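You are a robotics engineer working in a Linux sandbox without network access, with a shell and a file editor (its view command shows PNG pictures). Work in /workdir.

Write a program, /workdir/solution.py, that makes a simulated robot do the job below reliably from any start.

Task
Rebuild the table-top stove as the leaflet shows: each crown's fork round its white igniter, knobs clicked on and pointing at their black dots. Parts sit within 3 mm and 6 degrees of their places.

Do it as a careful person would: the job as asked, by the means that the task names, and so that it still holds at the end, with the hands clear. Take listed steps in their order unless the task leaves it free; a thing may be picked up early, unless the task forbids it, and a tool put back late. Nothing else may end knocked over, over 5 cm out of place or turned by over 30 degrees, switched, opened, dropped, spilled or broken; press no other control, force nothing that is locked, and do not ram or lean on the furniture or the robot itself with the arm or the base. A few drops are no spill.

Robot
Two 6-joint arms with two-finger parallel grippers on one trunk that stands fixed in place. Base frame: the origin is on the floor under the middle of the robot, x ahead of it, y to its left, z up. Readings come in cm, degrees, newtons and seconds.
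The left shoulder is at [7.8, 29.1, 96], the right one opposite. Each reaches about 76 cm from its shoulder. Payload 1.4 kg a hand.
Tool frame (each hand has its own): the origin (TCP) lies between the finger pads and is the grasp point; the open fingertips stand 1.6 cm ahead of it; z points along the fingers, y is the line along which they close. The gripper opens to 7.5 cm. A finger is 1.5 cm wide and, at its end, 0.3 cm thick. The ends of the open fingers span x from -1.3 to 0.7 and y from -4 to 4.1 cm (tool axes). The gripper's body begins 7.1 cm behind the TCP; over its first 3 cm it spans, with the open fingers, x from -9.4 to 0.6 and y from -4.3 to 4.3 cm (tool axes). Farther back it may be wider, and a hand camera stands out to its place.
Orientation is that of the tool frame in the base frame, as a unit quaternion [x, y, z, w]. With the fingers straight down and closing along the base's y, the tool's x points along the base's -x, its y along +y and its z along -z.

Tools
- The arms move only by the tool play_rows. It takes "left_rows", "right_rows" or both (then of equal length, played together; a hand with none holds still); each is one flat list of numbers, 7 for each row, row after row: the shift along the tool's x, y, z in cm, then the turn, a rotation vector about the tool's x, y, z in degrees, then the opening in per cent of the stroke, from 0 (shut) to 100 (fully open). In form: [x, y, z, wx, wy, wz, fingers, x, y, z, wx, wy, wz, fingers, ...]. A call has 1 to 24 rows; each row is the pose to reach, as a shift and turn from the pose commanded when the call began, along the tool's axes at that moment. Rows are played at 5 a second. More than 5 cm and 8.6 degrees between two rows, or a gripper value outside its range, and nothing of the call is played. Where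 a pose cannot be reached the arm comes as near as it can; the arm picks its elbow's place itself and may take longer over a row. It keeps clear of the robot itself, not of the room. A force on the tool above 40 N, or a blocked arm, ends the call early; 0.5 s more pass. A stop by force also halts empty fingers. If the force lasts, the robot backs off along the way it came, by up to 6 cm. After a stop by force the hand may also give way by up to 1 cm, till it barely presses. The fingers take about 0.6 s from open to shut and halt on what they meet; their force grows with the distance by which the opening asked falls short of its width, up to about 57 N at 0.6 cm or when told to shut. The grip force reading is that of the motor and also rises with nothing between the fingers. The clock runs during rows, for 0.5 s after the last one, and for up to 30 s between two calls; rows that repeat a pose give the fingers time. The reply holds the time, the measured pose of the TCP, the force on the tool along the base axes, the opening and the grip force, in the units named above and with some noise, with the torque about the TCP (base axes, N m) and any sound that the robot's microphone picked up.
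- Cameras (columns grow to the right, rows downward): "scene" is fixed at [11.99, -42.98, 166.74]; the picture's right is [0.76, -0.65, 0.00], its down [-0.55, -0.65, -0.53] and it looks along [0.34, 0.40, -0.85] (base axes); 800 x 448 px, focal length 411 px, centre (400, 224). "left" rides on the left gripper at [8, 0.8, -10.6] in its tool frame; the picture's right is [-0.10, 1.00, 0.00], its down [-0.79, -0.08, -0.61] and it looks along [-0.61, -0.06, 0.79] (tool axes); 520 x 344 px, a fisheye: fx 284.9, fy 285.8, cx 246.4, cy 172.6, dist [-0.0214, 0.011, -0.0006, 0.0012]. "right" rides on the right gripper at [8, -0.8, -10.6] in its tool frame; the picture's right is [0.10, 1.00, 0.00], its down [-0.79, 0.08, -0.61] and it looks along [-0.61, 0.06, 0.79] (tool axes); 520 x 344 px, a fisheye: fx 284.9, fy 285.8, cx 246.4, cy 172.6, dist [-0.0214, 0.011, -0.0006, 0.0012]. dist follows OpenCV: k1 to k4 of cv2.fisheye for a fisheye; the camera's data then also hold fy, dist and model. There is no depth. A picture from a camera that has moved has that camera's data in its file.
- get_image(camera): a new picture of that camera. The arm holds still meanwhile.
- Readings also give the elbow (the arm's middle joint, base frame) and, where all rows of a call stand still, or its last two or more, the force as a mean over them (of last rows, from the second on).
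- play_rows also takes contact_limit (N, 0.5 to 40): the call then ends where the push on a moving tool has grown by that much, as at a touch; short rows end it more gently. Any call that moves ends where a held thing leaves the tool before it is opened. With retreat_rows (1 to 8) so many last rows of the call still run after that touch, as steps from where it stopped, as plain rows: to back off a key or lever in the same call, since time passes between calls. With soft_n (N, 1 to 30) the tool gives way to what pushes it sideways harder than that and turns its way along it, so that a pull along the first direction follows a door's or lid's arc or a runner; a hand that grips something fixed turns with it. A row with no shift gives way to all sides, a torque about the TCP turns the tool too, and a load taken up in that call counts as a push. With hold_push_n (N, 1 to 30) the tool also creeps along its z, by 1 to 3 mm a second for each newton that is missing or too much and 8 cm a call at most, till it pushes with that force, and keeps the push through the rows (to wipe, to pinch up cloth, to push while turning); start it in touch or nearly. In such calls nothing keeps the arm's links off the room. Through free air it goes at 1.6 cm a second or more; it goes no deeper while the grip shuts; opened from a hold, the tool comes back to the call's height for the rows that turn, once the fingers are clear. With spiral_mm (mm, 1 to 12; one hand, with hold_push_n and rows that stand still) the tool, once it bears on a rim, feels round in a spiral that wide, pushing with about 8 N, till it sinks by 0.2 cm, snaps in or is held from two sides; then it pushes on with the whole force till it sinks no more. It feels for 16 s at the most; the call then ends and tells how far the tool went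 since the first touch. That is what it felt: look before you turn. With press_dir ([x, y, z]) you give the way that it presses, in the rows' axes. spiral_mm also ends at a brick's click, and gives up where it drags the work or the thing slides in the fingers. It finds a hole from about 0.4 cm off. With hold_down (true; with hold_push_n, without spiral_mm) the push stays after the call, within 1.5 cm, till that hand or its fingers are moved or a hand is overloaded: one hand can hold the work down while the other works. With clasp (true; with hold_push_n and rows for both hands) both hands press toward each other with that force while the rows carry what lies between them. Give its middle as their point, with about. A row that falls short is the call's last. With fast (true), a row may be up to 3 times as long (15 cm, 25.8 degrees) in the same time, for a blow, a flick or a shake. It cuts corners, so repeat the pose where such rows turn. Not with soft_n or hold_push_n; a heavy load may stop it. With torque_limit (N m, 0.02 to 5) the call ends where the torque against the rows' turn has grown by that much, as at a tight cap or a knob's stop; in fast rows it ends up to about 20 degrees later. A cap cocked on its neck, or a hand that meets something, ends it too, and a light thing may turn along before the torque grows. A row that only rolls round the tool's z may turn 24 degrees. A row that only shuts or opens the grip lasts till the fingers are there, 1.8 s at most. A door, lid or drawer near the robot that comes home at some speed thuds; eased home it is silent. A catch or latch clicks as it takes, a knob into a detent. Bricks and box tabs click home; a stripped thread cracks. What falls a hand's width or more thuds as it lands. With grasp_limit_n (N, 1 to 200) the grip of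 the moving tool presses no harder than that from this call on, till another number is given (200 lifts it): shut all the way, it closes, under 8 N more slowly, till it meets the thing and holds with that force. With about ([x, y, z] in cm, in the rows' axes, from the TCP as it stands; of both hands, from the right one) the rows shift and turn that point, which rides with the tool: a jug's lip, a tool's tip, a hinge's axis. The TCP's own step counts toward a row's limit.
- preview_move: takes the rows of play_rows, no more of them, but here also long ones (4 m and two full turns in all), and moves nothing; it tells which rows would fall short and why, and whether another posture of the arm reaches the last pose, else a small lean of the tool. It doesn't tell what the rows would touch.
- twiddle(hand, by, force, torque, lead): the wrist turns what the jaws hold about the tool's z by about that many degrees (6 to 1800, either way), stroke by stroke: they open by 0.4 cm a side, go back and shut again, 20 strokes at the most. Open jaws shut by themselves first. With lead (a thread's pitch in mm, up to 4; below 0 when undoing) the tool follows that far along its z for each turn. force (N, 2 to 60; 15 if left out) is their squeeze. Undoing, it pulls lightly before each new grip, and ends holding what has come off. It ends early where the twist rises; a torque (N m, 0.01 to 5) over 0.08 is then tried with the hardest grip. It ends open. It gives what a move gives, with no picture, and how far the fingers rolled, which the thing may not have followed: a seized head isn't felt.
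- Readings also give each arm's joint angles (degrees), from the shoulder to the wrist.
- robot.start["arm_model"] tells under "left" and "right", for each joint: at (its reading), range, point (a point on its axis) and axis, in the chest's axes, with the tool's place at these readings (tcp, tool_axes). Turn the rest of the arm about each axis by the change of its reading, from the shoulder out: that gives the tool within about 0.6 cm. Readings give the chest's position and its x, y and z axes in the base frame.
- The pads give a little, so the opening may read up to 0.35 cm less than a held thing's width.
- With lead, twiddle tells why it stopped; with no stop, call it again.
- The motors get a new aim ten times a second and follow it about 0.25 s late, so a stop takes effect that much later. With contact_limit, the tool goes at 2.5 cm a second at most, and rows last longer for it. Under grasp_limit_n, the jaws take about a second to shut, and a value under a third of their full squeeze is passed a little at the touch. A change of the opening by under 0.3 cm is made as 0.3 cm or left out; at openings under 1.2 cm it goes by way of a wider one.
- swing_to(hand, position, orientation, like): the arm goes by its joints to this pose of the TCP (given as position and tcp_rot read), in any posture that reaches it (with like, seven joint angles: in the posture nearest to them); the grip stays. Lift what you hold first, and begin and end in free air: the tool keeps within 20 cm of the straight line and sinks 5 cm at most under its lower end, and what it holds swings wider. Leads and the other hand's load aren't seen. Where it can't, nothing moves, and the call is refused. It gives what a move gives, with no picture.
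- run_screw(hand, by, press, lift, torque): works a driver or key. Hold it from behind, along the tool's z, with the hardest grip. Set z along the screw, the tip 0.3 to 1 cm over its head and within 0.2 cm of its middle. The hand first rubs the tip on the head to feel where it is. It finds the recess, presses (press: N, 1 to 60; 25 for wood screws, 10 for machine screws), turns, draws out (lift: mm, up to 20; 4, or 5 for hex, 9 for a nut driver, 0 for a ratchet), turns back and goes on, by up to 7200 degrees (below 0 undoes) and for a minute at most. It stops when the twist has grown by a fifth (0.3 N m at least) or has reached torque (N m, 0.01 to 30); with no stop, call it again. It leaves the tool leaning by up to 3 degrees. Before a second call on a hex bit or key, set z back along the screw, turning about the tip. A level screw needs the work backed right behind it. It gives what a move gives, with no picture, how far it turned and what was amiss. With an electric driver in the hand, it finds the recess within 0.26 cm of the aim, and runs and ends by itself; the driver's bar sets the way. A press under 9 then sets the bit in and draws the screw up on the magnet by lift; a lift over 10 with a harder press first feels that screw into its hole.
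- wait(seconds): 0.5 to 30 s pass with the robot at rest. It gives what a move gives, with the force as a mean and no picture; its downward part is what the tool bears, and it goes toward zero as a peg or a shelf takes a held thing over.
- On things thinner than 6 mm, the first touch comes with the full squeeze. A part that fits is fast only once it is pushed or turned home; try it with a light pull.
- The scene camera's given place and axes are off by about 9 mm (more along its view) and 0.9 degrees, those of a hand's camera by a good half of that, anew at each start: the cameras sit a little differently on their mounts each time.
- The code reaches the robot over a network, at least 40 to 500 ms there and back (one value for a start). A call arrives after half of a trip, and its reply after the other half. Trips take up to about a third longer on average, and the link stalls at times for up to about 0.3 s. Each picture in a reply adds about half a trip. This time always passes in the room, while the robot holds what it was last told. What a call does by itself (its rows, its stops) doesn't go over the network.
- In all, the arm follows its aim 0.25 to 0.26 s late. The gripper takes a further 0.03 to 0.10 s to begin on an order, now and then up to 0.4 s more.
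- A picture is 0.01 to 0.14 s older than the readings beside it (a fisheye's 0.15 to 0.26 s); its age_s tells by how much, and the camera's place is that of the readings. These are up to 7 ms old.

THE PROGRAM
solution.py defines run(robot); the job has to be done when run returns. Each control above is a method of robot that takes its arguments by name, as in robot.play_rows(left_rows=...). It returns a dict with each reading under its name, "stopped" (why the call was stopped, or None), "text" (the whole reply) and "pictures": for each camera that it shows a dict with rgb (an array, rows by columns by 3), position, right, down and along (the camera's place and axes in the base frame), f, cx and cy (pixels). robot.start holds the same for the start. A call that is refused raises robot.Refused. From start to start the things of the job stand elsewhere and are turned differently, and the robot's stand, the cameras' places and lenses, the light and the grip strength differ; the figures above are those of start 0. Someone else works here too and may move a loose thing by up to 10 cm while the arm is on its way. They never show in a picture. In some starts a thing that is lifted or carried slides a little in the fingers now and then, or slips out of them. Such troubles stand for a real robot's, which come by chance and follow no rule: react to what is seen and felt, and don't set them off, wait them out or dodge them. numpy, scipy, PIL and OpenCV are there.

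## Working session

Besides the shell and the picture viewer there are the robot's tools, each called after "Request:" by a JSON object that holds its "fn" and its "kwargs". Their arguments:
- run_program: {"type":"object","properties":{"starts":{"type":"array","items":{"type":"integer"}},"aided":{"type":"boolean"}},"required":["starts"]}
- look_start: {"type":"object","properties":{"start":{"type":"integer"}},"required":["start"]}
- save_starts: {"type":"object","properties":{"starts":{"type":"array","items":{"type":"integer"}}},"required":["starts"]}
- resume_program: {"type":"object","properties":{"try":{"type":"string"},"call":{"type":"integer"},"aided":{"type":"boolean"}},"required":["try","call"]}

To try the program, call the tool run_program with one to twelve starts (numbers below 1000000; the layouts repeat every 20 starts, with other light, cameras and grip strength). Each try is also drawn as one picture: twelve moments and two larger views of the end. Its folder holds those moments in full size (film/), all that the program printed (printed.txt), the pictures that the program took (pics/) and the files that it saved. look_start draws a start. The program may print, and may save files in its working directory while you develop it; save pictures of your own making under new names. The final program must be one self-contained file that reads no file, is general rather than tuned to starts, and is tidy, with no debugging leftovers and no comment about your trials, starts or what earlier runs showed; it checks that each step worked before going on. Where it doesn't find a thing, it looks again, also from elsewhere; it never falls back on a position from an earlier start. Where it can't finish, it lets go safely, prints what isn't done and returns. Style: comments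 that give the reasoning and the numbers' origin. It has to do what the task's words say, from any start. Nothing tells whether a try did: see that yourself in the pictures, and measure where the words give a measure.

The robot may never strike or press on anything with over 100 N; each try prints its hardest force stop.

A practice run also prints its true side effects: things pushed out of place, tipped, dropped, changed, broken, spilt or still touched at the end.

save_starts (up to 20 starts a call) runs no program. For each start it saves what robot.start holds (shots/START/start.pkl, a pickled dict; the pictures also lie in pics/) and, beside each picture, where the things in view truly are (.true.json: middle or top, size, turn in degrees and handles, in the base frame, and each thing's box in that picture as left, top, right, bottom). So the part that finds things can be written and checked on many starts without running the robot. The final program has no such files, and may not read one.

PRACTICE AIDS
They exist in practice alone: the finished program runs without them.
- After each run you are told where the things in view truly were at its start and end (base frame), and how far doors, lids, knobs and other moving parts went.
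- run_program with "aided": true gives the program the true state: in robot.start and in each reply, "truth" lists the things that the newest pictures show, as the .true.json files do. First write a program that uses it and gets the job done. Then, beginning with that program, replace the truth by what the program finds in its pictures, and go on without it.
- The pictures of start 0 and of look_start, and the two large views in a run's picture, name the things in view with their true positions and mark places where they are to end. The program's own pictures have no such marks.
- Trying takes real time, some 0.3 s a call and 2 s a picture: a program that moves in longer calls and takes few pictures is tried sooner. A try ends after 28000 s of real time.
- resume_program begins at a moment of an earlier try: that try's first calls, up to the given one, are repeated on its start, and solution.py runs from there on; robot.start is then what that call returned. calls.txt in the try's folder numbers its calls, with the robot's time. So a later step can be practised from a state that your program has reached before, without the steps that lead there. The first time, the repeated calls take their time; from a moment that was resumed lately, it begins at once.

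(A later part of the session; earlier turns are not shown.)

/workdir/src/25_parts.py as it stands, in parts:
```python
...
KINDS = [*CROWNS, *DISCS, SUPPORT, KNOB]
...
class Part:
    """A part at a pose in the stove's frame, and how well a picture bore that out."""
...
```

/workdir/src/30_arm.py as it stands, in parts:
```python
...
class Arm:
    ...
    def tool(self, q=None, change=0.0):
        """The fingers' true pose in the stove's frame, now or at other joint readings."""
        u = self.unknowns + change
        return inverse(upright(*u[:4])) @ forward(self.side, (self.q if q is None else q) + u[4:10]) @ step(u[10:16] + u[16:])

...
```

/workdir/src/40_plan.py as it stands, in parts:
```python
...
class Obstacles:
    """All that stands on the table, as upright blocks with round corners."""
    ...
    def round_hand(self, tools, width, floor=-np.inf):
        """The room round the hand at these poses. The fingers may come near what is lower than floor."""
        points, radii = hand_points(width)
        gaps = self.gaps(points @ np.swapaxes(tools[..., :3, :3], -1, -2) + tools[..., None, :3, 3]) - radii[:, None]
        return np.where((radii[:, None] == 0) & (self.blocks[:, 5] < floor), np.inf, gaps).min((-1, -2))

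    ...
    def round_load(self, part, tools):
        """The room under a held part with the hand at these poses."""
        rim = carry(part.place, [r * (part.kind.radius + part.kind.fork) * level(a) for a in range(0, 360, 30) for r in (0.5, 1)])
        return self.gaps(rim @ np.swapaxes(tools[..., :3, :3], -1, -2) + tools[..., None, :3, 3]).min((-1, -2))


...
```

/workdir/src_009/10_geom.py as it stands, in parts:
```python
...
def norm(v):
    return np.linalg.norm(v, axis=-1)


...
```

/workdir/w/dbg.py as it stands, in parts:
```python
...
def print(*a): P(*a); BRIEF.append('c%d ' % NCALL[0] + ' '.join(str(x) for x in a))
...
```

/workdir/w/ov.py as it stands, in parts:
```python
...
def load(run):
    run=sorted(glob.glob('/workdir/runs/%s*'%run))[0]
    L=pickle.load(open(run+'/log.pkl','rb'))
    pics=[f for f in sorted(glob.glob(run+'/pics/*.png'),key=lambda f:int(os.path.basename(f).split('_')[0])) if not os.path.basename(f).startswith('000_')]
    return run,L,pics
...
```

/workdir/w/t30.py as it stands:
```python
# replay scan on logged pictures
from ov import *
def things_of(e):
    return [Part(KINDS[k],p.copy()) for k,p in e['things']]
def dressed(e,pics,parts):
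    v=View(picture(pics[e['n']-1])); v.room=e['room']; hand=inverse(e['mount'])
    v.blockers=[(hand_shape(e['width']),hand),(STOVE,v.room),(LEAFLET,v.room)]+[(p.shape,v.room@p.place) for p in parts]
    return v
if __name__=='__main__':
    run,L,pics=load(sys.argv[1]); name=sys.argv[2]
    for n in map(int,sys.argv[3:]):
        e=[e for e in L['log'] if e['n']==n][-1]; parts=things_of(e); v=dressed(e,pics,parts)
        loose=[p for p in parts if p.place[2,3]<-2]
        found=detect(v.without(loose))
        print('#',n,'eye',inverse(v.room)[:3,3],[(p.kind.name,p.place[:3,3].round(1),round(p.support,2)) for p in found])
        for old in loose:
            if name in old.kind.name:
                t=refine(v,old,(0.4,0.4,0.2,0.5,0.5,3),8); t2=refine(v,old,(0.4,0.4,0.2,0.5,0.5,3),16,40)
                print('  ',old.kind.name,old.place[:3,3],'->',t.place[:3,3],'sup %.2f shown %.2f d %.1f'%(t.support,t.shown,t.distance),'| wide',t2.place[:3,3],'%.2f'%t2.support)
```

```bash
cd /workdir/w && cat > t42.py <<'EOF'
from t30 import *
def fake_arm(e):
    arm=Arm.__new__(Arm); arm.side=1 if e['hand']=='left' else -1; arm.name=e['hand']; arm.unknowns=e['u'].copy(); arm.mount=e['mount']; arm.width=e['width']; arm.q=e['q']; arm.opening=0; arm.mishaps=[]
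    arm.held=e['held'] and Part(KINDS[e['held'][0]],e['held'][1]); return arm
if __name__=='__main__':
  for r,n,c0 in (('016_start13',93,403),('016_start17',92,409),('016_start15',94,423)):
    run,L,pics=load(r); e=[e for e in L['log'] if e['n']==n][-1]; arm=fake_arm(e); arm.held.place=e['taken']
    start=[c for c in L['calls'] if c['call']==c0][0]['q']; q=[c for c in L['calls'] if c['call']==c0+1][0]['q']; ob=Obstacles(things_of(e))
    print(r,start,q)
    for arch in (0,3,6,10,15,22):
        curve=lambda s: start+s*(q-start)+arch*(1-(2*s-1)**4)*np.array([0,-1,0,0.7,0,0])
        tools=np.array([arm.tool(curve(s)) for s in np.linspace(0,1,31)])
        rh=ob.round_hand(tools,0.67); rl=ob.round_load(arm.held,tools); room=np.minimum(rh,rl)
        ends=[room[i]-0.3+0.2*norm(tools[:,:2,3]-tools[i,:2,3]) for i in (0,-1)]
        print(arch,'%.2f'%(min(0.0,(room-np.minimum(2.2,np.minimum(*ends))).min())-0.02*arch),'load',rl[14:].round(1),'hand',rh[14:].min().round(1))
EOF
python t42.py
```

```text
016_start13 [ -1.82  71.83  37.71  22.2   75.81 -12.5 ] [33.97 49.05 71.83 10.41 80.81 -7.9 ]
0 -4.24 load [-2.  -2.  -2.  -2.  -2.  -2.  -2.  -2.  -2.  -2.  -1.6 -1.3 -1.2 -0.8 -0.1  0.6  0.9] hand 0.0
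3 -4.26 load [-2.  -2.  -2.  -2.  -2.  -2.  -2.  -2.  -2.  -2.  -1.5 -0.7  0.2  0.5  0.2  0.6  0.9] hand 0.3
6 -4.32 load [-2.  -2.  -2.  -2.  -2.  -2.  -2.  -2.  -2.  -2.  -1.3 -0.5  0.4  1.2  1.3  0.7  0.9] hand 0.6
10 -4.40 load [-2.  -2.  -2.  -2.  -2.  -2.  -2.  -2.  -2.  -1.7 -0.9 -0.1  0.7  1.4  2.2  1.4  0.9] hand 1.2
15 -4.50 load [-2.  -2.  -2.  -2.  -2.  -2.  -2.  -2.  -1.6 -0.9 -0.2  0.5  1.2  1.8  2.4  2.3  0.9] hand 2.2
22 -4.64 load [-2.  -2.  -2.  -1.9 -1.9 -1.9 -1.2 -0.6  0.1  0.7  1.2  1.7  2.1  2.5  2.8  3.3  0.9] hand 4.2
016_start17 [ 6.03 69.27 43.18 16.19 96.59  8.7 ] [32.45 43.53 81.96  3.84 76.38 -8.59]
0 -4.30 load [-2.  -2.  -2.  -2.  -2.  -2.1 -2.  -2.  -2.  -2.  -1.5 -1.4 -1.  -0.6  0.1  0.3  0.7] hand 0.0
3 -4.26 load [-2.  -2.  -2.  -2.  -2.  -2.  -2.  -2.  -2.  -2.  -1.2 -0.4  0.5  0.3  0.   0.8  0.7] hand 0.5
6 -4.32 load [-2.  -2.  -2.  -2.  -2.  -2.  -2.  -2.  -2.  -1.8 -1.  -0.2  0.6  1.5  1.1  0.8  0.7] hand 0.9
10 -4.40 load [-2.  -2.  -2.  -2.  -2.  -2.  -2.  -2.  -2.  -1.4 -0.6  0.2  0.9  1.7  2.5  1.3  0.7] hand 1.8
15 -4.50 load [-2.  -2.  -2.  -2.  -2.  -2.  -2.  -2.  -1.3 -0.6  0.1  0.8  1.4  2.1  2.7  2.1  0.7] hand 2.8
22 -4.64 load [-2.  -2.  -2.  -2.  -2.  -1.8 -1.1 -0.3  0.3  0.9  1.4  1.9  2.3  2.7  3.1  3.4  0.7] hand 4.5
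016_start15 [ -0.9   71.51  38.4   19.2   74.4  -12.8 ] [29.37 49.93 70.46  8.66 78.01 -9.8 ]
0 -4.57 load [-2.  -2.  -2.1 -2.4 -2.2 -2.1 -2.  -2.  -1.9 -1.6 -1.5 -1.4 -1.3 -0.8 -0.1  0.4  0.8] hand -0.0
3 -4.26 load [-2.  -2.  -2.  -2.  -2.  -2.  -2.  -2.  -1.8 -1.1 -0.4  0.3  0.6  0.4  0.1  0.6  0.8] hand 1.1
6 -4.32 load [-2.  -2.  -2.  -2.  -2.  -2.  -2.  -2.  -1.6 -0.9 -0.2  0.5  1.2  1.9  1.2  0.7  0.8] hand 1.5
10 -4.40 load [-2.  -2.  -2.  -2.  -2.  -2.  -2.  -1.7 -1.1 -0.4  0.2  0.9  1.5  2.1  2.7  1.3  0.8] hand 2.6
15 -4.50 load [-2.  -2.  -2.  -2.  -2.  -2.  -1.4 -0.8 -0.2  0.4  1.   1.5  2.   2.5  3.   2.2  0.8] hand 4.3
22 -4.64 load [-2.  -2.  -1.9 -1.3 -0.7 -0.1  0.4  1.   1.5  2.   2.4  2.7  3.   3.2  3.4  3.7  0.8] hand 4.4
```

```bash
cd /workdir && awk '/TAKE medium disc/{p=1} /TAKE small disc/{p=0} p' runs/016_start8/log.txt | grep -v -E "press|let_go|push_in|^seat" | cut -c1-165 | head -60
```

```text
TAKE medium disc right [-21.16 -36.03  -4.71] tilt 35 head -29 cost 3.3 final c252
  #57 c256 fix 0.80/151 d0.24
  loose 8 k(-19,22) k(-20,-15) ps(6,-32) k(-20,-26) md(-21,-36) sd(-6,-36) ps(-15,35) ps(3,33)
  close [-21.1  -36.04  -4.56] 0.0 miss [ 0.13  0.04 -4.18]
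  #58 c259 fix 0.69/134 d0.10
  close [-21.14 -36.01  -4.5 ] -0.0 miss [ 0.12 -0.03 -0.2 ]
  #59 c263 fix 0.72/138 d0.07
  close [-21.16 -36.03  -4.45] -0.0 miss [-0.14  0.    0.03]
  STOP row 6 (right hand): held thing left tool; commanded pose is now measured one
clear_hand c266 
  Setback: the right arm was stopped: stopped in row 6 (right hand): the held thing left the tool; the commanded pose is now the measured one.
survey c268 [ -9. -31.   0.]
  #60 c272 fix 0.74/554 d0.17
  loose 8 k(-19,22) k(-20,-15) ps(6,-32) k(-20,-26) sd(-6,-36) ps(-15,35) ps(3,33) md(-12,-38)
TAKE medium disc right [-12.17 -38.43  -4.79] tilt 35 head -14 cost 3.3 final c272
  #61 c275 fix 0.80/146 d0.17
  loose 8 k(-19,22) k(-20,-15) ps(6,-32) k(-20,-26) sd(-6,-36) ps(-15,35) ps(3,33) md(-12,-39)
  close [-12.22 -38.56  -4.96] -0.0 miss [-0.12 -0.08 -4.72]
  #62 c278 fix 0.62/133 d0.10
  close [-12.2  -38.59  -4.96] 0.0 miss [-0.01  0.06 -0.4 ]
  #63 c284 fix 0.61/131 d0.08
  close [-12.18 -38.54  -5.02] 0.0 miss [-0.01  0.06 -0.38]
  #64 c290 fix 0.59/131 d0.10
  close [-12.15 -38.57  -5.01] 0.0 miss [-0.03  0.05 -0.38]
  #65 c296 fix 0.60/131 d0.06
  close [-12.16 -38.58  -5.01] 0.0 miss [-0.    0.05 -0.38]
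  #66 c301 fix 0.79/587 d0.36 load 0.61  [-0.   0.  -0.1  0.1  0.2  0. ] at [  3.02 -14.19   4.68] lean 0.5 yaw 44.8 w 4.82
  #67 c307 fix 0.75/574 d0.04 load 0.54  [ 0.   0.   0.  -0.2 -0.9  0.1] at [  3.02 -13.83   2.33] lean 1.1 yaw 45.3 w 4.82
  #68 c311 fix 0.76/575 d0.23 load 0.59  [ 0.   0.  -0.  -0.3 -0.8  0. ] at [  2.88 -13.78   2.63] lean 0.2 yaw 45.3 w 4.82
  #69 c317 fix 0.76/571 d0.03 load 0.54  [ 0.   0.   0.  -0.2 -1.   0.1] at [  2.93 -14.17   2.37] lean 0.5 yaw 44.7 w 4.82
    #70 c321 fix 0.77/557 d0.14 load 0.51  [ 0.   0.   0.  -0.2 -0.8  0. ] at [  3.23 -13.98   1.73] lean 0.7 yaw 45.0 w 4.82
  #71 c326 fix 0.77/565 d0.14
  SITS medium disc 0.66 [0.2  0.14 0.34 0.  ]
```

```bash
cd /workdir && wc -l src/*.py && cat src/00_head.py src/10_geom.py src/12_kin.py src/15_models.py
```

```text
    8 src/00_head.py
  155 src/10_geom.py
   54 src/12_kin.py
  121 src/15_models.py
  184 src/20_vision.py
  230 src/25_parts.py
  272 src/30_arm.py
  122 src/40_plan.py
  363 src/50_job.py
 1509 total
import copy
import itertools

import cv2
import numpy as np
from scipy.ndimage import gaussian_filter1d
from scipy.spatial import ConvexHull
from scipy.spatial.transform import Rotation


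# ----------------------------------------------------------------------------------------------
# Poses: 4 x 4 matrices, lengths in cm, angles in degrees.
# ----------------------------------------------------------------------------------------------

def pose(position=(0, 0, 0), axes=None):
    T = np.eye(4)
    T[:3, 3] = position
    if axes is not None:
        T[:3, :3] = axes
    return T


def turn(x=0.0, y=0.0, z=0.0):
    """The rotation matrix of a rotation vector."""
    return cv2.Rodrigues(np.radians([x, y, z]))[0]


def upright(x, y, z, yaw=0.0):
    return pose((x, y, z), turn(z=yaw))


def inverse(T):
    return pose(-T[:3, :3].T @ T[:3, 3], T[:3, :3].T)


def carry(T, points):
    return np.asarray(points, float) @ T[:3, :3].T + T[:3, 3]


def step(v):
    """The pose that a small shift (3) and turn (3) stand for."""
    return pose(v[:3], turn(*v[3:]))


def unstep(T):
    return np.r_[T[:3, 3], Rotation.from_matrix(T[:3, :3]).as_rotvec(degrees=True)]


def shifted(T, by):
    return pose(by) @ T


def yaw_of(T):
    return np.degrees(np.arctan2(T[1, 0], T[0, 0]))


def lean_of(T):
    return np.degrees(np.arccos(np.clip(T[2, 2], -1, 1)))


def wrap(angle, period=360.0):
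    return (angle + period / 2) % period - period / 2


def norm(v):
    return np.linalg.norm(v, axis=-1)


def bearing(v):
    return np.degrees(np.arctan2(v[1], v[0]))


def level(angle):
    """The level unit vector with this bearing."""
    return np.array([np.cos(np.radians(angle)), np.sin(np.radians(angle)), 0.0])


def unit(v):
    return v / (norm(v)[..., None] + 1e-12)


# ----------------------------------------------------------------------------------------------
# Shapes: the edges that a camera sees of a thing, and convex solids for what the thing hides.
# ----------------------------------------------------------------------------------------------

class Shape:
    def __init__(self):
        self.solids, self.walls = [], []
        self.points, self.tangents = np.zeros((2, 0, 3))

    def solid(self, corners):
        corners = np.asarray(corners, float)
        planes = ConvexHull(corners).equations
        planes = planes[np.unique(planes.round(4) + 0.0, axis=0, return_index=True)[1]]
        middle = corners.mean(0)
        self.solids.append((planes, middle, norm(corners - middle).max()))

    def add(self, points, tangents):
        self.points, self.tangents = np.vstack([self.points, points]), np.vstack([self.tangents, tangents])

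    def line(self, a, b, count):
        a, b = np.asarray(a, float), np.asarray(b, float)
        self.add(a + (np.arange(count)[:, None] + 0.5) / count * (b - a), np.tile(unit(b - a), (count, 1)))

    def path(self, corners, count):
        for a, b in zip(corners, corners[1:]):
            self.line(a, b, count)

    def circle(self, x, y, z, radius, count):
        a = (np.arange(count) + 0.5) * 2 * np.pi / count
        self.add(np.c_[x + radius * np.cos(a), y + radius * np.sin(a), np.full(count, z)],
                 np.c_[-np.sin(a), np.cos(a), 0 * a])

    def box(self, low, high, counts=(0, 0, 0), yaw=0.0):
        """A box, with so many samples on its edges along x, y and z."""
        picks = np.array(list(itertools.product((0, 1), repeat=3)))
        corners = np.where(picks, high, low) @ turn(z=yaw).T
        self.solid(corners)
        for i, j in itertools.combinations(range(8), 2):
            differs = np.flatnonzero(picks[i] != picks[j])
            if len(differs) == 1 and counts[differs[0]]:
                self.line(corners[i], corners[j], counts[differs[0]])

    def lathe(self, x, y, profile, counts, wall=True):
        """A convex solid of revolution from its (radius, height) corners, with samples on each."""
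        self.solid([(x, y, z) + r * level(a) for r, z in profile for a in np.arange(16) * 22.5])
        for (r, z), count in zip(profile, counts):
            if count:
                self.circle(x, y, z, r, count)
        if wall:
            self.walls.append((x, y, *profile[0], *profile[1]))

    def edges(self, eye):
        """Points and tangents of all creases, and of the round walls' outlines as seen from eye."""
        points, tangents = [self.points], [self.tangents]
        share = np.array([[0.15], [0.38], [0.62], [0.85]])
        for x, y, r0, z0, r1, z1 in self.walls:
            away = eye[:2] - (x, y)
            radius = r0 + (r1 - r0) * (eye[2] - z0) / (z1 - z0)
            half = np.degrees(np.arccos(np.clip(radius / (norm(away) + 1e-9), -1, 1)))
            for side in (-1, 1):
                out = level(bearing(away) + side * half)
                a, b = (x, y, z0) + r0 * out, (x, y, z1) + r1 * out
                points.append(a + share * (b - a))
                tangents.append(np.tile(unit(b - a), (4, 1)))
        return np.vstack(points), np.vstack(tangents)

    def hides(self, eye, points, grow):
        """Which points have one of the solids, grown by so much, between them and the eye."""
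        hidden = np.zeros(len(points), bool)
        rays = eye - points
        ways = unit(rays)
        for planes, middle, radius in self.solids:
            near = np.flatnonzero((eye - middle) @ (eye - middle) - (ways @ (eye - middle)) ** 2
                                  < (radius + 2 * abs(grow)) ** 2)
            if len(near):
                outside = points[near] @ planes[:, :3].T + planes[:, 3] - grow
                rate = rays[near] @ planes[:, :3].T
                crossing = -outside / np.where(np.abs(rate) < 1e-9, 1e-9, rate)
                enters = np.where(rate < -1e-9, crossing, 0).max(1)
                leaves = np.where(rate < -1e-9, 1, crossing).min(1)
                hidden[near] |= np.maximum(enters, 0) < np.minimum(leaves, 1)
        return hidden


# ----------------------------------------------------------------------------------------------
# The arm's geometry, from robot.start["arm_model"]: a turret, three parallel pitch joints, a
# sideways wrist joint and a roll. side is 1 for the left arm and -1 for its mirror image.
# ----------------------------------------------------------------------------------------------

DOWN = np.diag([-1.0, 1.0, -1.0])
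UPPER_ARM, FOREARM, WRIST = 26.4, np.array([-6.0, 0.0, 24.5]), 7.4
WRIST_TO_TCP = np.array([4.4, 0.0, 16.63])
STRAIGHT = np.degrees(np.arctan2(-FOREARM[0], FOREARM[2]))  # the elbow's reading when it is straight
LOWEST, HIGHEST = np.array([[-148, -88, STRAIGHT, -88, 2, -118], [173, 118, 175, 88, 178, 118]])


def turret(side):
    return np.array([6.0, 30.0 * side, 96.0])


def leaning(heading, tilt):
    """Tool axes with the fingers tilted from straight down towards this heading, the camera behind."""
    return turn(z=heading) @ turn(y=-tilt) @ DOWN


def forward(side, q):
    T = upright(*turret(side), -side * q[0])
    for link, joint in (((2, 0, 0), turn(y=q[1])), ((0, 0, UPPER_ARM), turn(y=q[2])), (FOREARM, turn(y=q[3] - 180)),
                        ((0, 0, -WRIST), turn(x=side * (q[4] - 90)) @ turn(z=side * q[5]) @ DOWN)):
        T = T @ pose(link, joint)
    return T @ pose(WRIST_TO_TCP)


def joints_for(side, T):
    """The elbow-up joint angles for poses T (..., 4, 4), and how many cm of reach are left over."""
    wrist = T[..., :3, 3] - T[..., :3, :3] @ WRIST_TO_TCP - turret(side)
    azimuth = np.arctan2(wrist[..., 1], wrist[..., 0])
    c, s = np.cos(azimuth)[..., None], np.sin(azimuth)[..., None]
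    R = T[..., :3, :3] @ DOWN
    x, y, z = c * R[..., 0, :] + s * R[..., 1, :], c * R[..., 1, :] - s * R[..., 0, :], R[..., 2, :]
    pitch, sideways = np.arctan2(x[..., 2], z[..., 2]), np.arcsin(np.clip(-y[..., 2], -1, 1))
    out = norm(wrist[..., :2]) - 2 + WRIST * np.sin(pitch)
    up = wrist[..., 2] + WRIST * np.cos(pitch)
    span, forearm = np.hypot(out, up), norm(FOREARM)
    bend = np.arccos(np.clip((span ** 2 - UPPER_ARM ** 2 - forearm ** 2) / (2 * UPPER_ARM * forearm), -1, 1))
    shoulder = np.arctan2(out, up) - np.arctan2(forearm * np.sin(bend), UPPER_ARM + forearm * np.cos(bend))
    elbow = bend + np.radians(STRAIGHT)
    q = np.stack([-side * azimuth, shoulder, elbow, pitch + np.pi - shoulder - elbow, np.pi / 2 + side * sideways,
                  side * np.arctan2(y[..., 0], y[..., 1])], axis=-1)
    return np.degrees(q), UPPER_ARM + forearm - span


def jacobian(side, q):
    """Shift (cm) and turn (degrees) of the tool along its own axes for a degree of each joint."""
    back = inverse(forward(side, q))
    return np.stack([unstep(back @ forward(side, q + d)) for d in np.eye(6) * 0.01], axis=1) / 0.01


# ----------------------------------------------------------------------------------------------
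# The stove, its parts and the hand. The sizes are measured from close-up pictures.
# The stove's frame lies in the middle of its top, x away from the knobs, y towards the large
# burner. A part's frame lies in the middle of its foot and has the stove's axes when it is home.
# ----------------------------------------------------------------------------------------------

STOVE_HEIGHT = 4.75                   # of its top over the table
STATIONS = (14.0, -14.0, 0.0)         # y of the large, the medium and the small burner
BURNER_X, SPINDLE_X = 3.0, -7.6
PLATE_TOP, CROWN_HEIGHT, SPIGOT = 0.57, 1.6, 0.53
CROWN_RADII = (2.79, 2.34, 1.89)


def stove_shape():
    s = Shape()
    s.box((-10.85, -21.3, -3.85), (10.55, 21.3, 0))
    # The rounded rim shines differently from each side, so it gets few samples.
    s.path([(-10.85, -21.33, 0), (10.55, -21.33, 0), (10.55, 21.33, 0), (-10.85, 21.33, 0), (-10.85, -21.33, 0)], 22)
    s.path([(10.6, -21.43, -3.83), (-10.95, -21.43, -3.83), (-10.95, 21.43, -3.83), (10.6, 21.43, -3.83)], 22)
    for y, boss, igniter in zip(STATIONS, (1.535, 1.19, 0.83), (3.55, 3.05, 2.6)):
        s.lathe(BURNER_X, y, [(5.33, 0), (5.33, 0.37), (5.1, PLATE_TOP)], (64, 64, 64), wall=False)
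        s.lathe(BURNER_X, y, [(boss, PLATE_TOP), (boss, 1.2), (boss - 0.12, 1.35)], (24, 24, 24))
        s.circle(BURNER_X, y, 1.35, 0.23, 8)
        s.lathe(BURNER_X - igniter, y, [(0.2, PLATE_TOP), (0.2, 1.8)], ())
        s.circle(-5.0, y, 0, 0.245, 12)
        s.lathe(SPINDLE_X, y, [(1.19, 0), (1.19, 0.18)], (0, 28), wall=False)
        s.lathe(SPINDLE_X, y, [(0.275, 0.18), (0.275, 1.26), (0.175, 1.36)], (0, 0, 8))
        for tip, foot, aside, half in ((-7.13, -7.89, 2.68, 0.3), (-9.0, -9.59, 1.9, 0.23), (-9.78, -10.29, 0, 0.17)):
            flame = [(tip, y + aside, 0), (foot, y + aside + half, 0), (foot, y + aside - half, 0)]
            s.path(flame + flame[:1], 3)
    return s


def crown_shape(radius, hole):
    s = Shape()
    s.lathe(0, 0, [(radius, 0), (radius, CROWN_HEIGHT - 0.01)], (48, 48))
    s.circle(0, 0, CROWN_HEIGHT - 0.01, hole, 32)
    for y in (-0.735, 0.365):
        s.box((-radius - 1.19, y, 0), (-radius + 0.1, y + 0.37, 0.42), (5, 2, 2))
    return s


def disc_shape(radius, spigot):
    s = Shape()
    s.lathe(0, 0, [(spigot, 0.1), (spigot, SPIGOT), (spigot - 0.1, 0)], (0, 0, 36))
    s.lathe(0, 0, [(radius, SPIGOT), (radius, 1.0), (0.7 * radius, 1.1), (0.1, 1.2)], (48, 48))
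    return s


def support_shape():
    s = Shape()
    for a in range(0, 360, 15):
        s.solid([r * level(b) + (0, 0, z) for b in (a, a + 15) for r in (5.45, 6.1) for z in (0, 0.71)])
    for radius, z in itertools.product((5.4, 6.1), (0, 0.71)):
        s.circle(0, 0, z, radius, 72)
    for yaw in (45, 135, 225, 315):
        s.box((5.49, -0.3, 0.71), (6.07, 0.3, 3.3), (0, 0, 6), yaw)
        s.box((2.46, -0.3, 3.3), (6.07, 0.3, 4.2), (8, 2, 2), yaw)
    return s


def knob_shape():
    s = Shape()
    s.lathe(0, 0, [(1.745, 0), (1.615, 2.34)], (36, 48))
    # The mark stands proud of the rim; seen from the side, 0.2 mm of its height look like a degree of turn.
    s.line((0.17, -0.175, 2.475), (0.17, 0.175, 2.475), 2)
    for y in (-0.175, 0.175):
        s.line((0.17, y, 2.475), (1.45, y, 2.475), 8)
    return s


def finger_outlines(width):
    """The fingers' outer front edges, tips and inner back edges, in the tool's frame."""
    s = Shape()
    for side in (-1, 1):
        def at(corners):
            return [(x, side * (width / 2 + y), z) for x, y, z in corners]
        s.path(at([(0.65, 0.215, 1.6), (0.5, 0.54, 0.4), (0.465, 0.745, -0.7), (0.5, 1.435, -2.5),
                   (0.42, 2.285, -4.3), (0.755, 2.34, -5.6)]), 8)
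        s.path(at([(0.65, 0.04, 1.6), (0.65, 0.16, 1.6)]), 3)
        if width > 2:
            s.path(at([(-0.745, 0, 1.6), (-1.77, 0, 0.5), (-3.0, 0.09, -0.8), (-4.28, 0.175, -2.2)]), 8)
    return s


# Cuts through a finger from its tip back: z, x of its back edge, thickness at its front edge.
FINGER_CUTS = ((1.6, -0.75, 0.25), (-0.7, -3.0, 0.75), (-4.3, -6.8, 2.3), (-7.0, -9.4, 2.4))


def hand_shape(width):
    s = Shape()
    for side, cuts in itertools.product((-1, 1), zip(FINGER_CUTS, FINGER_CUTS[1:])):
        s.solid([(x, side * (width / 2 + y), z) for z, back, thick in cuts
                 for x, y in ((0.6, 0), (0.6, thick), (back, 0), (back, 0.3))])
    s.box((-9.4, -6.2, -12), (0.9, 6.2, -5.9))
    return s


def hand_points(width):
    """Points on the outside of the hand, in the tool's frame, and the radius of a ball round each."""
    z = np.array([1.6, 0.6, -0.7, -1.9, -3.1, -4.3, -5.9])
    back, thick = (np.interp(-z, -np.array(FINGER_CUTS)[:, 0], np.array(FINGER_CUTS)[:, k]) for k in (1, 2))
    balls = [np.c_[x + 0 * z, side * (width / 2 + y + 0 * z), z, 0 * z] for side in (-1, 1)
             for x, y in ((0.65, thick), (back / 2, thick / 2), (back, 0.25))]
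    balls += [[(x, y, -7.4, 1.5) for x in (-0.6, -4, -7.9) for y in (-4.7, -2, 2, 4.7)]]
    balls += [[(3, 0, -12, 1.2), (6, 0, -12, 1.2), (8.9, -0.8, -11.8, 1.65), (8.9, 0.8, -11.8, 1.65)]]  # the camera
    balls += [[(-4.4, 0, -12, 4.5), (-4.4, 0, -16.6, 4.5)]]
    balls = np.vstack(balls)
    return balls[:, :3], balls[:, 3]


def leaflet_shape():
    s = Shape()
    s.solid([(x, y, z) for y in (-21, 21) for x, z in ((15, -STOVE_HEIGHT), (34, -STOVE_HEIGHT), (25, 21))])
    return s


FINGER_CORNER = np.array([0.65, 0.0, 1.6])  # the lowest point of a finger that tilts forward
STOVE, LEAFLET = stove_shape(), leaflet_shape()
```

```bash
cd /workdir && cat src/20_vision.py src/25_parts.py
```

```text
# ----------------------------------------------------------------------------------------------
# Pictures, and fitting shapes to their edges.
# ----------------------------------------------------------------------------------------------

FAINT_STEP = 5.0  # grey levels per pixel: above the grain of the wood and of the cameras


class View:
    """A picture with its lens, and what is known of the camera's place."""

    def __init__(self, picture):
        self.image = picture['rgb'].astype(np.float32)
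        self.focal = np.array([picture['f'], picture.get('fy', picture['f'])])
        self.centre = np.array([picture['cx'], picture['cy']])
        self.bend = picture.get('dist') if picture.get('model') == 'fisheye' else None
        axes = np.array([picture['right'], picture['down'], picture['along']]).T
        self.told = pose(picture['position'], Rotation.from_matrix(axes).as_matrix())
        self.room = None    # the stove's frame as seen from the camera
        self.blockers = []  # (shape, pose in the camera's frame) of what may hide a thing
        smooth = cv2.GaussianBlur(self.image, (0, 0), 0.8)
        gy, gx = np.gradient(smooth, axis=(0, 1))
        tensor = np.stack([(gx * gx).sum(2), (gx * gy).sum(2), (gy * gy).sum(2)], axis=2)
        # Direction and strength of the edges; the strength levels off, so that faint edges count too.
        self.grain = tensor / (tensor[..., :1] + tensor[..., 2:] + FAINT_STEP ** 2)

    def without(self, parts):
        """The same view, with these parts not counted as hiding anything."""
        view, shapes = copy.copy(self), [part.shape for part in parts]
        view.blockers = [blocker for blocker in self.blockers if blocker[0] not in shapes]
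        return view

    def pixels(self, points):
        """Where points in the camera's frame show."""
        x, z = points[..., :2], points[..., 2:]
        if self.bend is None:
            return x / np.maximum(z, 1e-3) * self.focal + self.centre
        r = norm(x)[..., None] + 1e-9
        t = np.arctan2(r, z)
        t = t * np.polyval([*self.bend[::-1], 1], np.minimum(t, 1.3) ** 2)
        return x * t / r * self.focal + self.centre

    def inside(self, uv, margin):
        size = np.array(self.image.shape[1::-1])
        return ((uv > margin) & (uv < size - 1 - margin)).all(-1)

    def sample(self, uv, image=None):
        flat = uv.reshape(-1, uv.shape[-2], 2).astype(np.float32)
        image = self.image if image is None else image
        out = cv2.remap(image, flat[..., 0], flat[..., 1], cv2.INTER_LINEAR, borderMode=cv2.BORDER_REPLICATE)
        return out.reshape(uv.shape[:-1] + image.shape[2:])

    def free(self, points, but=None, grow=0.15):
        """Which points (camera's frame) are in the picture and not behind something."""
        free = self.inside(self.pixels(points), 4)
        for shape, T in self.blockers:
            if shape is not but and free.any():
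                back = inverse(T)
                free[free] = ~shape.hides(back[:3, 3], carry(back, points[free]), grow)
        return free

    def visible_edges(self, shape, T):
        """The samples of a shape, at T in the camera's frame, that can be seen."""
        eye = inverse(T)[:3, 3]
        P, tangents = shape.edges(eye)
        keep = self.free(carry(T, P), but=shape)
        keep[keep] = ~shape.hides(eye, P[keep], -0.02)
        P, tangents = P[keep], tangents[keep]
        uv = self.pixels(carry(T, P))
        along = unit(self.pixels(carry(T, P + 0.01 * tangents)) - uv)
        return P, uv, along[:, ::-1] * (1, -1)

    def colours(self, points):
        """The logarithms of red, green and blue at points (camera's frame), and which of them show."""
        return np.log(self.sample(self.pixels(points)) + 8), self.free(points)

    def ring_scores(self, area, z, templates, cell=0.2):
        """The places on a level plane where the edges run in circles, for each set of radii.

        area is (x from, x to, y from, y to). Gives lists of (score, x, y), the best first.
        """
        x, y = np.meshgrid(np.arange(*area[:2], 4 * cell), np.arange(*area[2:], 4 * cell), indexing='ij')
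        points = carry(self.room, np.stack([x, y, np.full_like(x, z)], axis=2))
        free = self.free(points.reshape(-1, 3)).reshape(x.shape)
        rows, columns = np.indices((4 * x.shape[0] - 3, 4 * x.shape[1] - 3), np.float32) / 4
        uv, free = (cv2.remap(a.astype(np.float32), columns, rows, cv2.INTER_LINEAR) for a in (self.pixels(points), free))
        (ux, vx), (uy, vy) = (np.moveaxis(np.gradient(uv, axis=k), 2, 0) for k in (0, 1))
        xx, xy, yy = np.moveaxis(self.sample(uv, self.grain), 2, 0)
        a = xx * ux * ux + 2 * xy * ux * vx + yy * vx * vx
        b = xx * ux * uy + xy * (ux * vy + uy * vx) + yy * vx * vy
        c = xx * uy * uy + 2 * xy * uy * vy + yy * vy * vy
        strength = (xx + yy) / (a + c + 1e-9) * (free > 0.9)
        found = []
        for radii in templates:
            half = int(1.15 * max(radii) / cell) + 3
            dx, dy = (np.indices((2 * half + 1,) * 2) - half) * cell
            ring = sum(np.exp(-0.5 * ((np.hypot(dx, dy) - r) / max(0.6 * cell, 0.05 * r)) ** 2) / r for r in radii)
            angle = 2 * np.arctan2(dy, dx)
            score = (cv2.filter2D((a - c) * strength, -1, ring * np.cos(angle), borderType=cv2.BORDER_CONSTANT)
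                     + cv2.filter2D(2 * b * strength, -1, ring * np.sin(angle), borderType=cv2.BORDER_CONSTANT)) / ring.sum()
            i, j = np.nonzero((score == cv2.dilate(score, np.ones((15, 15)))) & (score > 0.15))
            found.append(sorted(zip(score[i, j], area[0] + i * cell, area[2] + j * cell), reverse=True))
        return found

    def steps_across(self, uv, normals, reach):
        """Colour steps on a line of +-reach pixels across each sample: offsets and heights."""
        s = np.arange(-reach - 2, reach + 2.01, 0.5)
        line = uv[:, None] + s[:, None] * normals[:, None]
        along = normals[:, None, ::-1] * (1, -1)
        colours = sum(self.sample(line + k * along) for k in (-1.2, 0, 1.2)) / 3
        slope = gaussian_filter1d(colours, 1.3, axis=1, order=1) * 2
        g = norm(slope)
        before, here, after = g[:, 2:-4], g[:, 3:-3], g[:, 4:-2]
        peak = (here > before) & (here >= after)
        offset = s[3:-3] + 0.25 * (before - after) / np.minimum(before - 2 * here + after, -1e-6)
        best = np.argsort(-here * peak, axis=1)[:, :max(2, int(reach * 0.6))]
        rows = np.arange(len(uv))[:, None]
        return (offset * peak)[rows, best], (here * peak)[rows, best]


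class Match:
    """What fit() found: the parameters, their covariance, and how well the edges bear them out."""

    def __init__(self, x, covariance, support, count, score):
        self.x, self.covariance, self.support, self.count, self.score = x, covariance, support, count, score


def gather(terms, x, reach):
    """Edge candidates near each visible sample, and how the samples move with the parameters."""
    J, offsets, weights, owners = [], [], [], []
    for i, (view, shape, place) in enumerate(terms):
        P, uv, normals = view.visible_edges(shape, place(x))
        if not len(P):
            continue
        J.append(np.stack([((view.pixels(carry(place(x + d), P)) - uv) * normals).sum(1) / 1e-3
                           for d in np.eye(len(x)) * 1e-3], axis=1))
        offset, height = view.steps_across(uv, normals, reach)
        offsets.append(offset)
        weights.append(height ** 2 / (height ** 2 + FAINT_STEP ** 2))
        owners.append(np.full(len(P), i))
    return [np.concatenate(a) for a in (J, offsets, weights, owners)] if J else None


def settle(J, offsets, weights, pull, x, starts, widths):
    """Soft matching of samples to candidates, from several starts at once, each narrowed at its own rate."""
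    d = starts - x
    for width in widths:
        miss = offsets - (d @ J.T)[..., None]
        near = weights * np.exp(-0.5 * (miss / width[:, None, None]) ** 2)
        total = near.sum(-1) + 0.25
        noise = 3 * np.maximum(width[:, None], 1.0) ** 2  # neighbouring samples err together
        H = (J.T * (near.sum(-1) / total / noise)[:, None]) @ J + pull
        g = ((near * offsets).sum(-1) / total / noise) @ J - pull @ x
        d = np.linalg.solve(H, g[..., None])[..., 0]
    score = np.log(total / 0.25).sum(1) - 0.5 * (((x + d) @ pull) * (x + d)).sum(1)
    best = score.argmax()
    return x + d[best], H[best], near[best].max(-1), score[best]


def fit(terms, prior, reach=8, tries=12):
    """Fits parameters x, zero but for the prior (covariance or deviations), to edges in pictures.

    Each term is (view, shape, place), where place(x) is the shape's pose in the camera's frame.
    """
    prior = np.diag(np.square(prior)) if np.ndim(prior) == 1 else prior
    pull = np.linalg.inv(prior)
    x = np.zeros(len(pull))
    for wide in (True, False, False):
        found = gather(terms, x, reach if wide else 3)
        if found is None:
            return Match(x, prior, np.zeros(len(terms)), np.zeros(len(terms)), 0.0)
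        J, offsets, weights, owners = found
        starts, widths = x[None], np.array([[1.0], [0.8], [0.7], [0.7]])
        if wide:
            starts = np.random.default_rng(0).standard_normal((tries, len(x))) @ np.linalg.cholesky(prior).T
            starts *= np.minimum(1, 0.5 * reach / (np.sqrt(((starts @ J.T) ** 2).mean(1, keepdims=True)) + 1e-9))
            starts[0] = 0
            # A wide match reaches far, but is drawn off by shadows beside faint edges.
            widths = np.geomspace(np.geomspace(max(reach / 3.5, 1.0), 1.2, tries), 0.8, 10)
        x, H, near, score = settle(J, offsets, weights, pull, x, starts, widths)
    count = np.bincount(owners, minlength=len(terms))
    support = np.bincount(owners, near, len(terms)) / np.maximum(count, 1)
    return Match(x, np.linalg.inv(H), support, count, score)


# ----------------------------------------------------------------------------------------------
# The kinds of part, and finding them in a picture.
# ----------------------------------------------------------------------------------------------

class Kind:
    """What the parts of one kind share; the subclasses hold the figures for each family.

    tips is the height over the part's foot at which the fingers end, seat the x and z of its foot
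    when it is home, and entries the heights over the seat at which it can catch on something.
    weight (N) is reckoned from how far the arm sags under it.
    """

    period = 360      # the turn about its axis after which a part looks the same; 0 for any turn
    fork = 0.0        # how far something stands out beyond the radius
    inset = 0.0       # how far from the axis, towards the hand, the fingers take it
    skews = (0,)      # angles by which the closing fingers may have to swing it into line
    approach = 0.8    # gap between the part and each open finger
    least = 0.55      # share of its edges that a picture has to bear out
    stray = 0.0       # how far from its axis the search for circles may put it

    def __init__(self, name, shape, radius, rings):
        self.name, self.shape, self.radius, self.rings = name, shape, radius, rings
        self.width = 2 * radius  # between the fingers
        self.body = Shape()
        self.body.lathe(0, 0, [(radius, 0), (radius, self.ring_height)], ())

    def home(self, station):
        return upright(self.seat[0], station, self.seat[1])

    def skin(self, eye):
        """Points on the part that show its own colour to an eye at this place."""
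        facing = bearing(eye) + np.linspace(-65, 65, 9)
        return np.array([self.radius * level(a) + (0, 0, share * self.height) for a in facing for share in (0.2, 0.85)]
                        + [0.78 * self.radius * level(a) + (0, 0, self.height) for a in range(0, 360, 30)])

    def centred(self, view, place):
        """The place near this one at which the part's skin shows most of its own colour."""
        T = view.room @ place
        shifts = np.array([(x, y, 0) for x in np.arange(-8, 9) for y in np.arange(-8, 9)]) * self.stray / 8
        points = shifts[:, None] + self.skin(inverse(T)[:3, 3])
        colours, shows = view.colours(carry(T, points.reshape(-1, 3)))
        value = colours @ self.colour
        value = np.where(shows, value, np.median(value)).reshape(len(shifts), -1).mean(1)
        return place @ pose(shifts[np.argmax(value - 0.01 * norm(shifts))])

    def tint(self, view, T):
        """The part's colour over that of its surroundings, as logarithms, or None if either is hidden."""
        own, shows = view.colours(carry(T, self.skin(inverse(T)[:3, 3])))
        around, clear = view.colours(carry(T, [(self.radius + 1.8) * level(a) for a in range(0, 360, 15)]))
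        return np.median(own[shows], 0) - np.median(around[clear], 0) if min(shows.sum(), clear.sum()) >= 4 else None

    def best_turn(self, view, T):
        """The turn about the part's axis at which its fork, mark or bars show, and how plainly they do."""
        yaws = np.arange(0, self.period, 3.0)
        points = np.vstack([self.marker() @ turn(z=yaw).T for yaw in yaws])
        colours, shows = view.colours(carry(T, points))
        shows &= ~self.body.hides(inverse(T)[:3, 3], points, 0)
        if not shows.any():
            return 0.0, 0.0
        value = colours @ self.marker_colour
        # A turn that hides the marker scores 0, and so wins if the marker shows nowhere.
        score = (np.clip(value - np.median(value[shows]) - 0.12, -0.15, 0.5) * shows).reshape(len(yaws), -1).mean(1)
        best = gaussian_filter1d(score, 1.0, mode='wrap').argmax()
        return yaws[best], score[best]

    def grip(self, heading, tilt, skew=0):
        """The tool's pose in the part's frame for taking it with this heading and tilt."""
        axes = leaning(heading + skew, tilt)
        # Upright pads take a part by their middle, those at 45 degrees right over their lowest corner.
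        back = self.inset + 0.7 * max(0.0, 1 - tilt / 45)
        return pose((0, 0, self.tips) - back * level(heading) - axes @ FINGER_CORNER, axes)

    def grip_cost(self, heading):
        """The cost of taking it with this heading in its own frame."""
        return 0.0


class Crown(Kind):
    height, ring_height, fork, tips, weight = CROWN_HEIGHT, CROWN_HEIGHT, 1.3, 0.5, 0.8
    seat, entries = (BURNER_X, PLATE_TOP), (1.53, 0.78)  # the igniter comes first, then the boss
    marker_colour = (1, 0, -1)  # brass is yellower than wood

    def marker(self):
        return np.array([(-self.radius - x, y, 0.3) for x in (0.35, 0.65, 0.95) for y in (-0.55, 0.55)])

    def grip_cost(self, heading):
        aside = abs(wrap(heading, 180))  # at 90 degrees a finger would close on the fork
        return 0.0 if aside < 40 else 2.0 if aside < 50 else np.inf

    def coloured(self, red, green, blue):
        return red - blue > 0.25 and red - green < 0.4


class Disc(Kind):
    height, ring_height, period, tips, weight = 1.2, 1.0, 0, 0.22, 0.6
    seat, entries = (BURNER_X, PLATE_TOP + CROWN_HEIGHT - SPIGOT), (SPIGOT,)
    least = 0.63  # so plain a shape is easily mimicked

    def skin(self, eye):
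        return np.array([share * self.radius * level(a) + (0, 0, 1.1) for a in range(0, 360, 30) for share in (0.3, 0.7)])

    def coloured(self, red, green, blue):
        return green < -0.35 and red - blue < 0.15 or red - blue < -0.15


class Support(Kind):
    height, ring_height, period, inset, tips, approach, weight = 4.2, 0.71, 90, 4.8, 2.6, 1.2, 2.2
    skews = (0, -15, 15, -30, 30)
    seat, entries = (BURNER_X, 0.0), (PLATE_TOP,)
    stray, colour, marker_colour = 2.8, (0, -1, 0), (0, -0.5, 0)  # black all over

    def __init__(self, *figures):
        super().__init__(*figures)
        self.width = 0.6  # it is taken by one of its four bars

    def marker(self):
        return np.array([r * level(a) + (0, 0, 3.75) for r in (3, 4, 5, 5.7) for a in (45, 135, 225, 315)])

    def grip_cost(self, heading):
        return 0.0 if abs(wrap(heading - 45, 90)) < 1 else np.inf

    def skin(self, eye):
        return np.array([5.75 * level(a) + (0, 0, 0.4) for a in range(0, 360, 10)])

    def coloured(self, red, green, blue):
        return green < -0.7


class Knob(Kind):
    height, ring_height, tips, weight = 2.4, 2.34, 0.8, 0.1
    seat, entries = (SPINDLE_X, 0.18), (1.18,)
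    stray, colour, marker_colour = 2.0, (1, -1, 0), (0, 1, 0)  # red, with a white mark

    def marker(self):
        return np.array([(x, 0, 2.475) for x in (0.5, 0.75, 1.0, 1.25)])

    def coloured(self, red, green, blue):
        return red - green > 0.4


SIZES = ('large', 'medium', 'small')
CROWNS = [Crown(f'{size} crown', crown_shape(radius, hole), radius, (radius, hole))
          for size, radius, hole in zip(SIZES, CROWN_RADII, (1.57, 1.21, 0.855))]
DISCS = [Disc(f'{size} disc', disc_shape(radius, spigot), radius, (radius,))
         for size, radius, spigot in zip(SIZES, (2.925, 2.478, 2.03), (1.52, 1.17, 0.81))]
SUPPORT = Support('pan support', support_shape(), 6.1, (5.4, 6.1))
KNOB = Knob('knob', knob_shape(), 1.745, (1.615,))
KINDS = [*CROWNS, *DISCS, SUPPORT, KNOB]
PART_SEEN = 0.38  # share of a part's edges: a right fit finds 0.46 or more, one on bare wood 0.35 at most
TABLE = (-29, 33, -48, 48)  # the table's top round the stove, with a few cm to spare


class Part:
    """A part at a pose in the stove's frame, and how well a picture bore that out."""

    def __init__(self, kind, place):
        self.kind, self.place = kind, place
        self.shape = copy.copy(kind.shape)  # its own, so that it is not taken to hide itself
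        self.support, self.shown, self.distance, self.turn_seen = 1.0, 1.0, 0.0, True

    def at(self, place):
        part = copy.copy(self)
        part.place = place
        return part

    def level(self):
        return upright(*self.place[:3, 3], yaw_of(self.place))

    def apart(self, other):
        return norm(self.place[:2, 3] - other.place[:2, 3])

    def overlaps(self, other):
        return self.apart(other) < 0.8 * (self.kind.radius + other.kind.radius)

    def misfit(self, target):
        """How far it is off a pose: sideways, in height, in lean and in turn."""
        off, period = inverse(target) @ self.place, self.kind.period
        return norm(off[:2, 3]), off[2, 3], lean_of(off), wrap(yaw_of(off), period) if period else 0.0

    def learn(self, new):
        """Takes over what a later look tells, unless that was from much farther away."""
        if 0.75 * new.distance < self.distance or new.turn_seen > self.turn_seen:
            # Of the turns that look the same it keeps the nearest, as a planned grip is tied to it.
            turned = new.misfit(self.level())[3] if new.turn_seen >= self.turn_seen else 0.0
            self.place = upright(*new.place[:3, 3], yaw_of(self.place) + turned)
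            self.distance, self.turn_seen = new.distance, self.turn_seen or new.turn_seen
            if new.kind is not self.kind:
                self.kind, self.shape = new.kind, new.shape


def refine(view, part, prior, reach, tries=40):
    """The part as fitted near its pose. prior is over shifts and turns along the part's own axes."""
    T = view.room @ part.place
    match = fit([(view, part.shape, lambda x: T @ step(x))], prior, reach, tries)
    part = part.at(part.place @ step(match.x))
    part.support, part.distance = match.support[0], norm(T[:3, 3])
    part.shown = view.free(carry(T @ step(match.x), part.shape.points[::2]), but=part.shape).mean()
    return part


def standing(view, kind, place):
    """The part that stands near this pose, at any turn, or None if the colours there are wrong."""
    tint = kind.tint(view, view.room @ place)
    if tint is None or not kind.coloured(*tint):
        return None
    part = refine(view, Part(kind, place), (0.4, 0.4, 0.1, 0.3, 0.3, 0.01), 6, 16)
    if kind.period:
        yaw, plain = kind.best_turn(view, view.room @ part.place)
        part = refine(view, part.at(part.place @ upright(0, 0, 0, yaw)), (0.2, 0.2, 0.1, 0.3, 0.3, 2), 4, 12)
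        part.turn_seen = plain > 0.08
    return part


def detect(view, z=-STOVE_HEIGHT, area=TABLE, kinds=KINDS):
    """All parts that a picture shows standing at this height, near enough to tell their sizes apart."""
    found = []
    for ring_height in {kind.ring_height for kind in kinds}:
        family = [kind for kind in kinds if kind.ring_height == ring_height]
        for kind, spots in zip(family, view.ring_scores(area, z + ring_height, [kind.rings for kind in family])):
            near = [upright(x, y, z) for _, x, y in spots if norm(carry(view.room, (x, y, z))) < 52]
            near = near[:14] + [kind.centred(view, place) for place in near[:6] if kind.stray]
            found += [standing(view, kind, place) for place in near]
    parts = []
    for part in sorted((p for p in found if p and p.support > p.kind.least and p.shown > 0.5),
                       key=lambda p: -p.support - (p.kind is SUPPORT)):
        if not any(part.overlaps(other) for other in parts):
            parts.append(part)
    return parts
```

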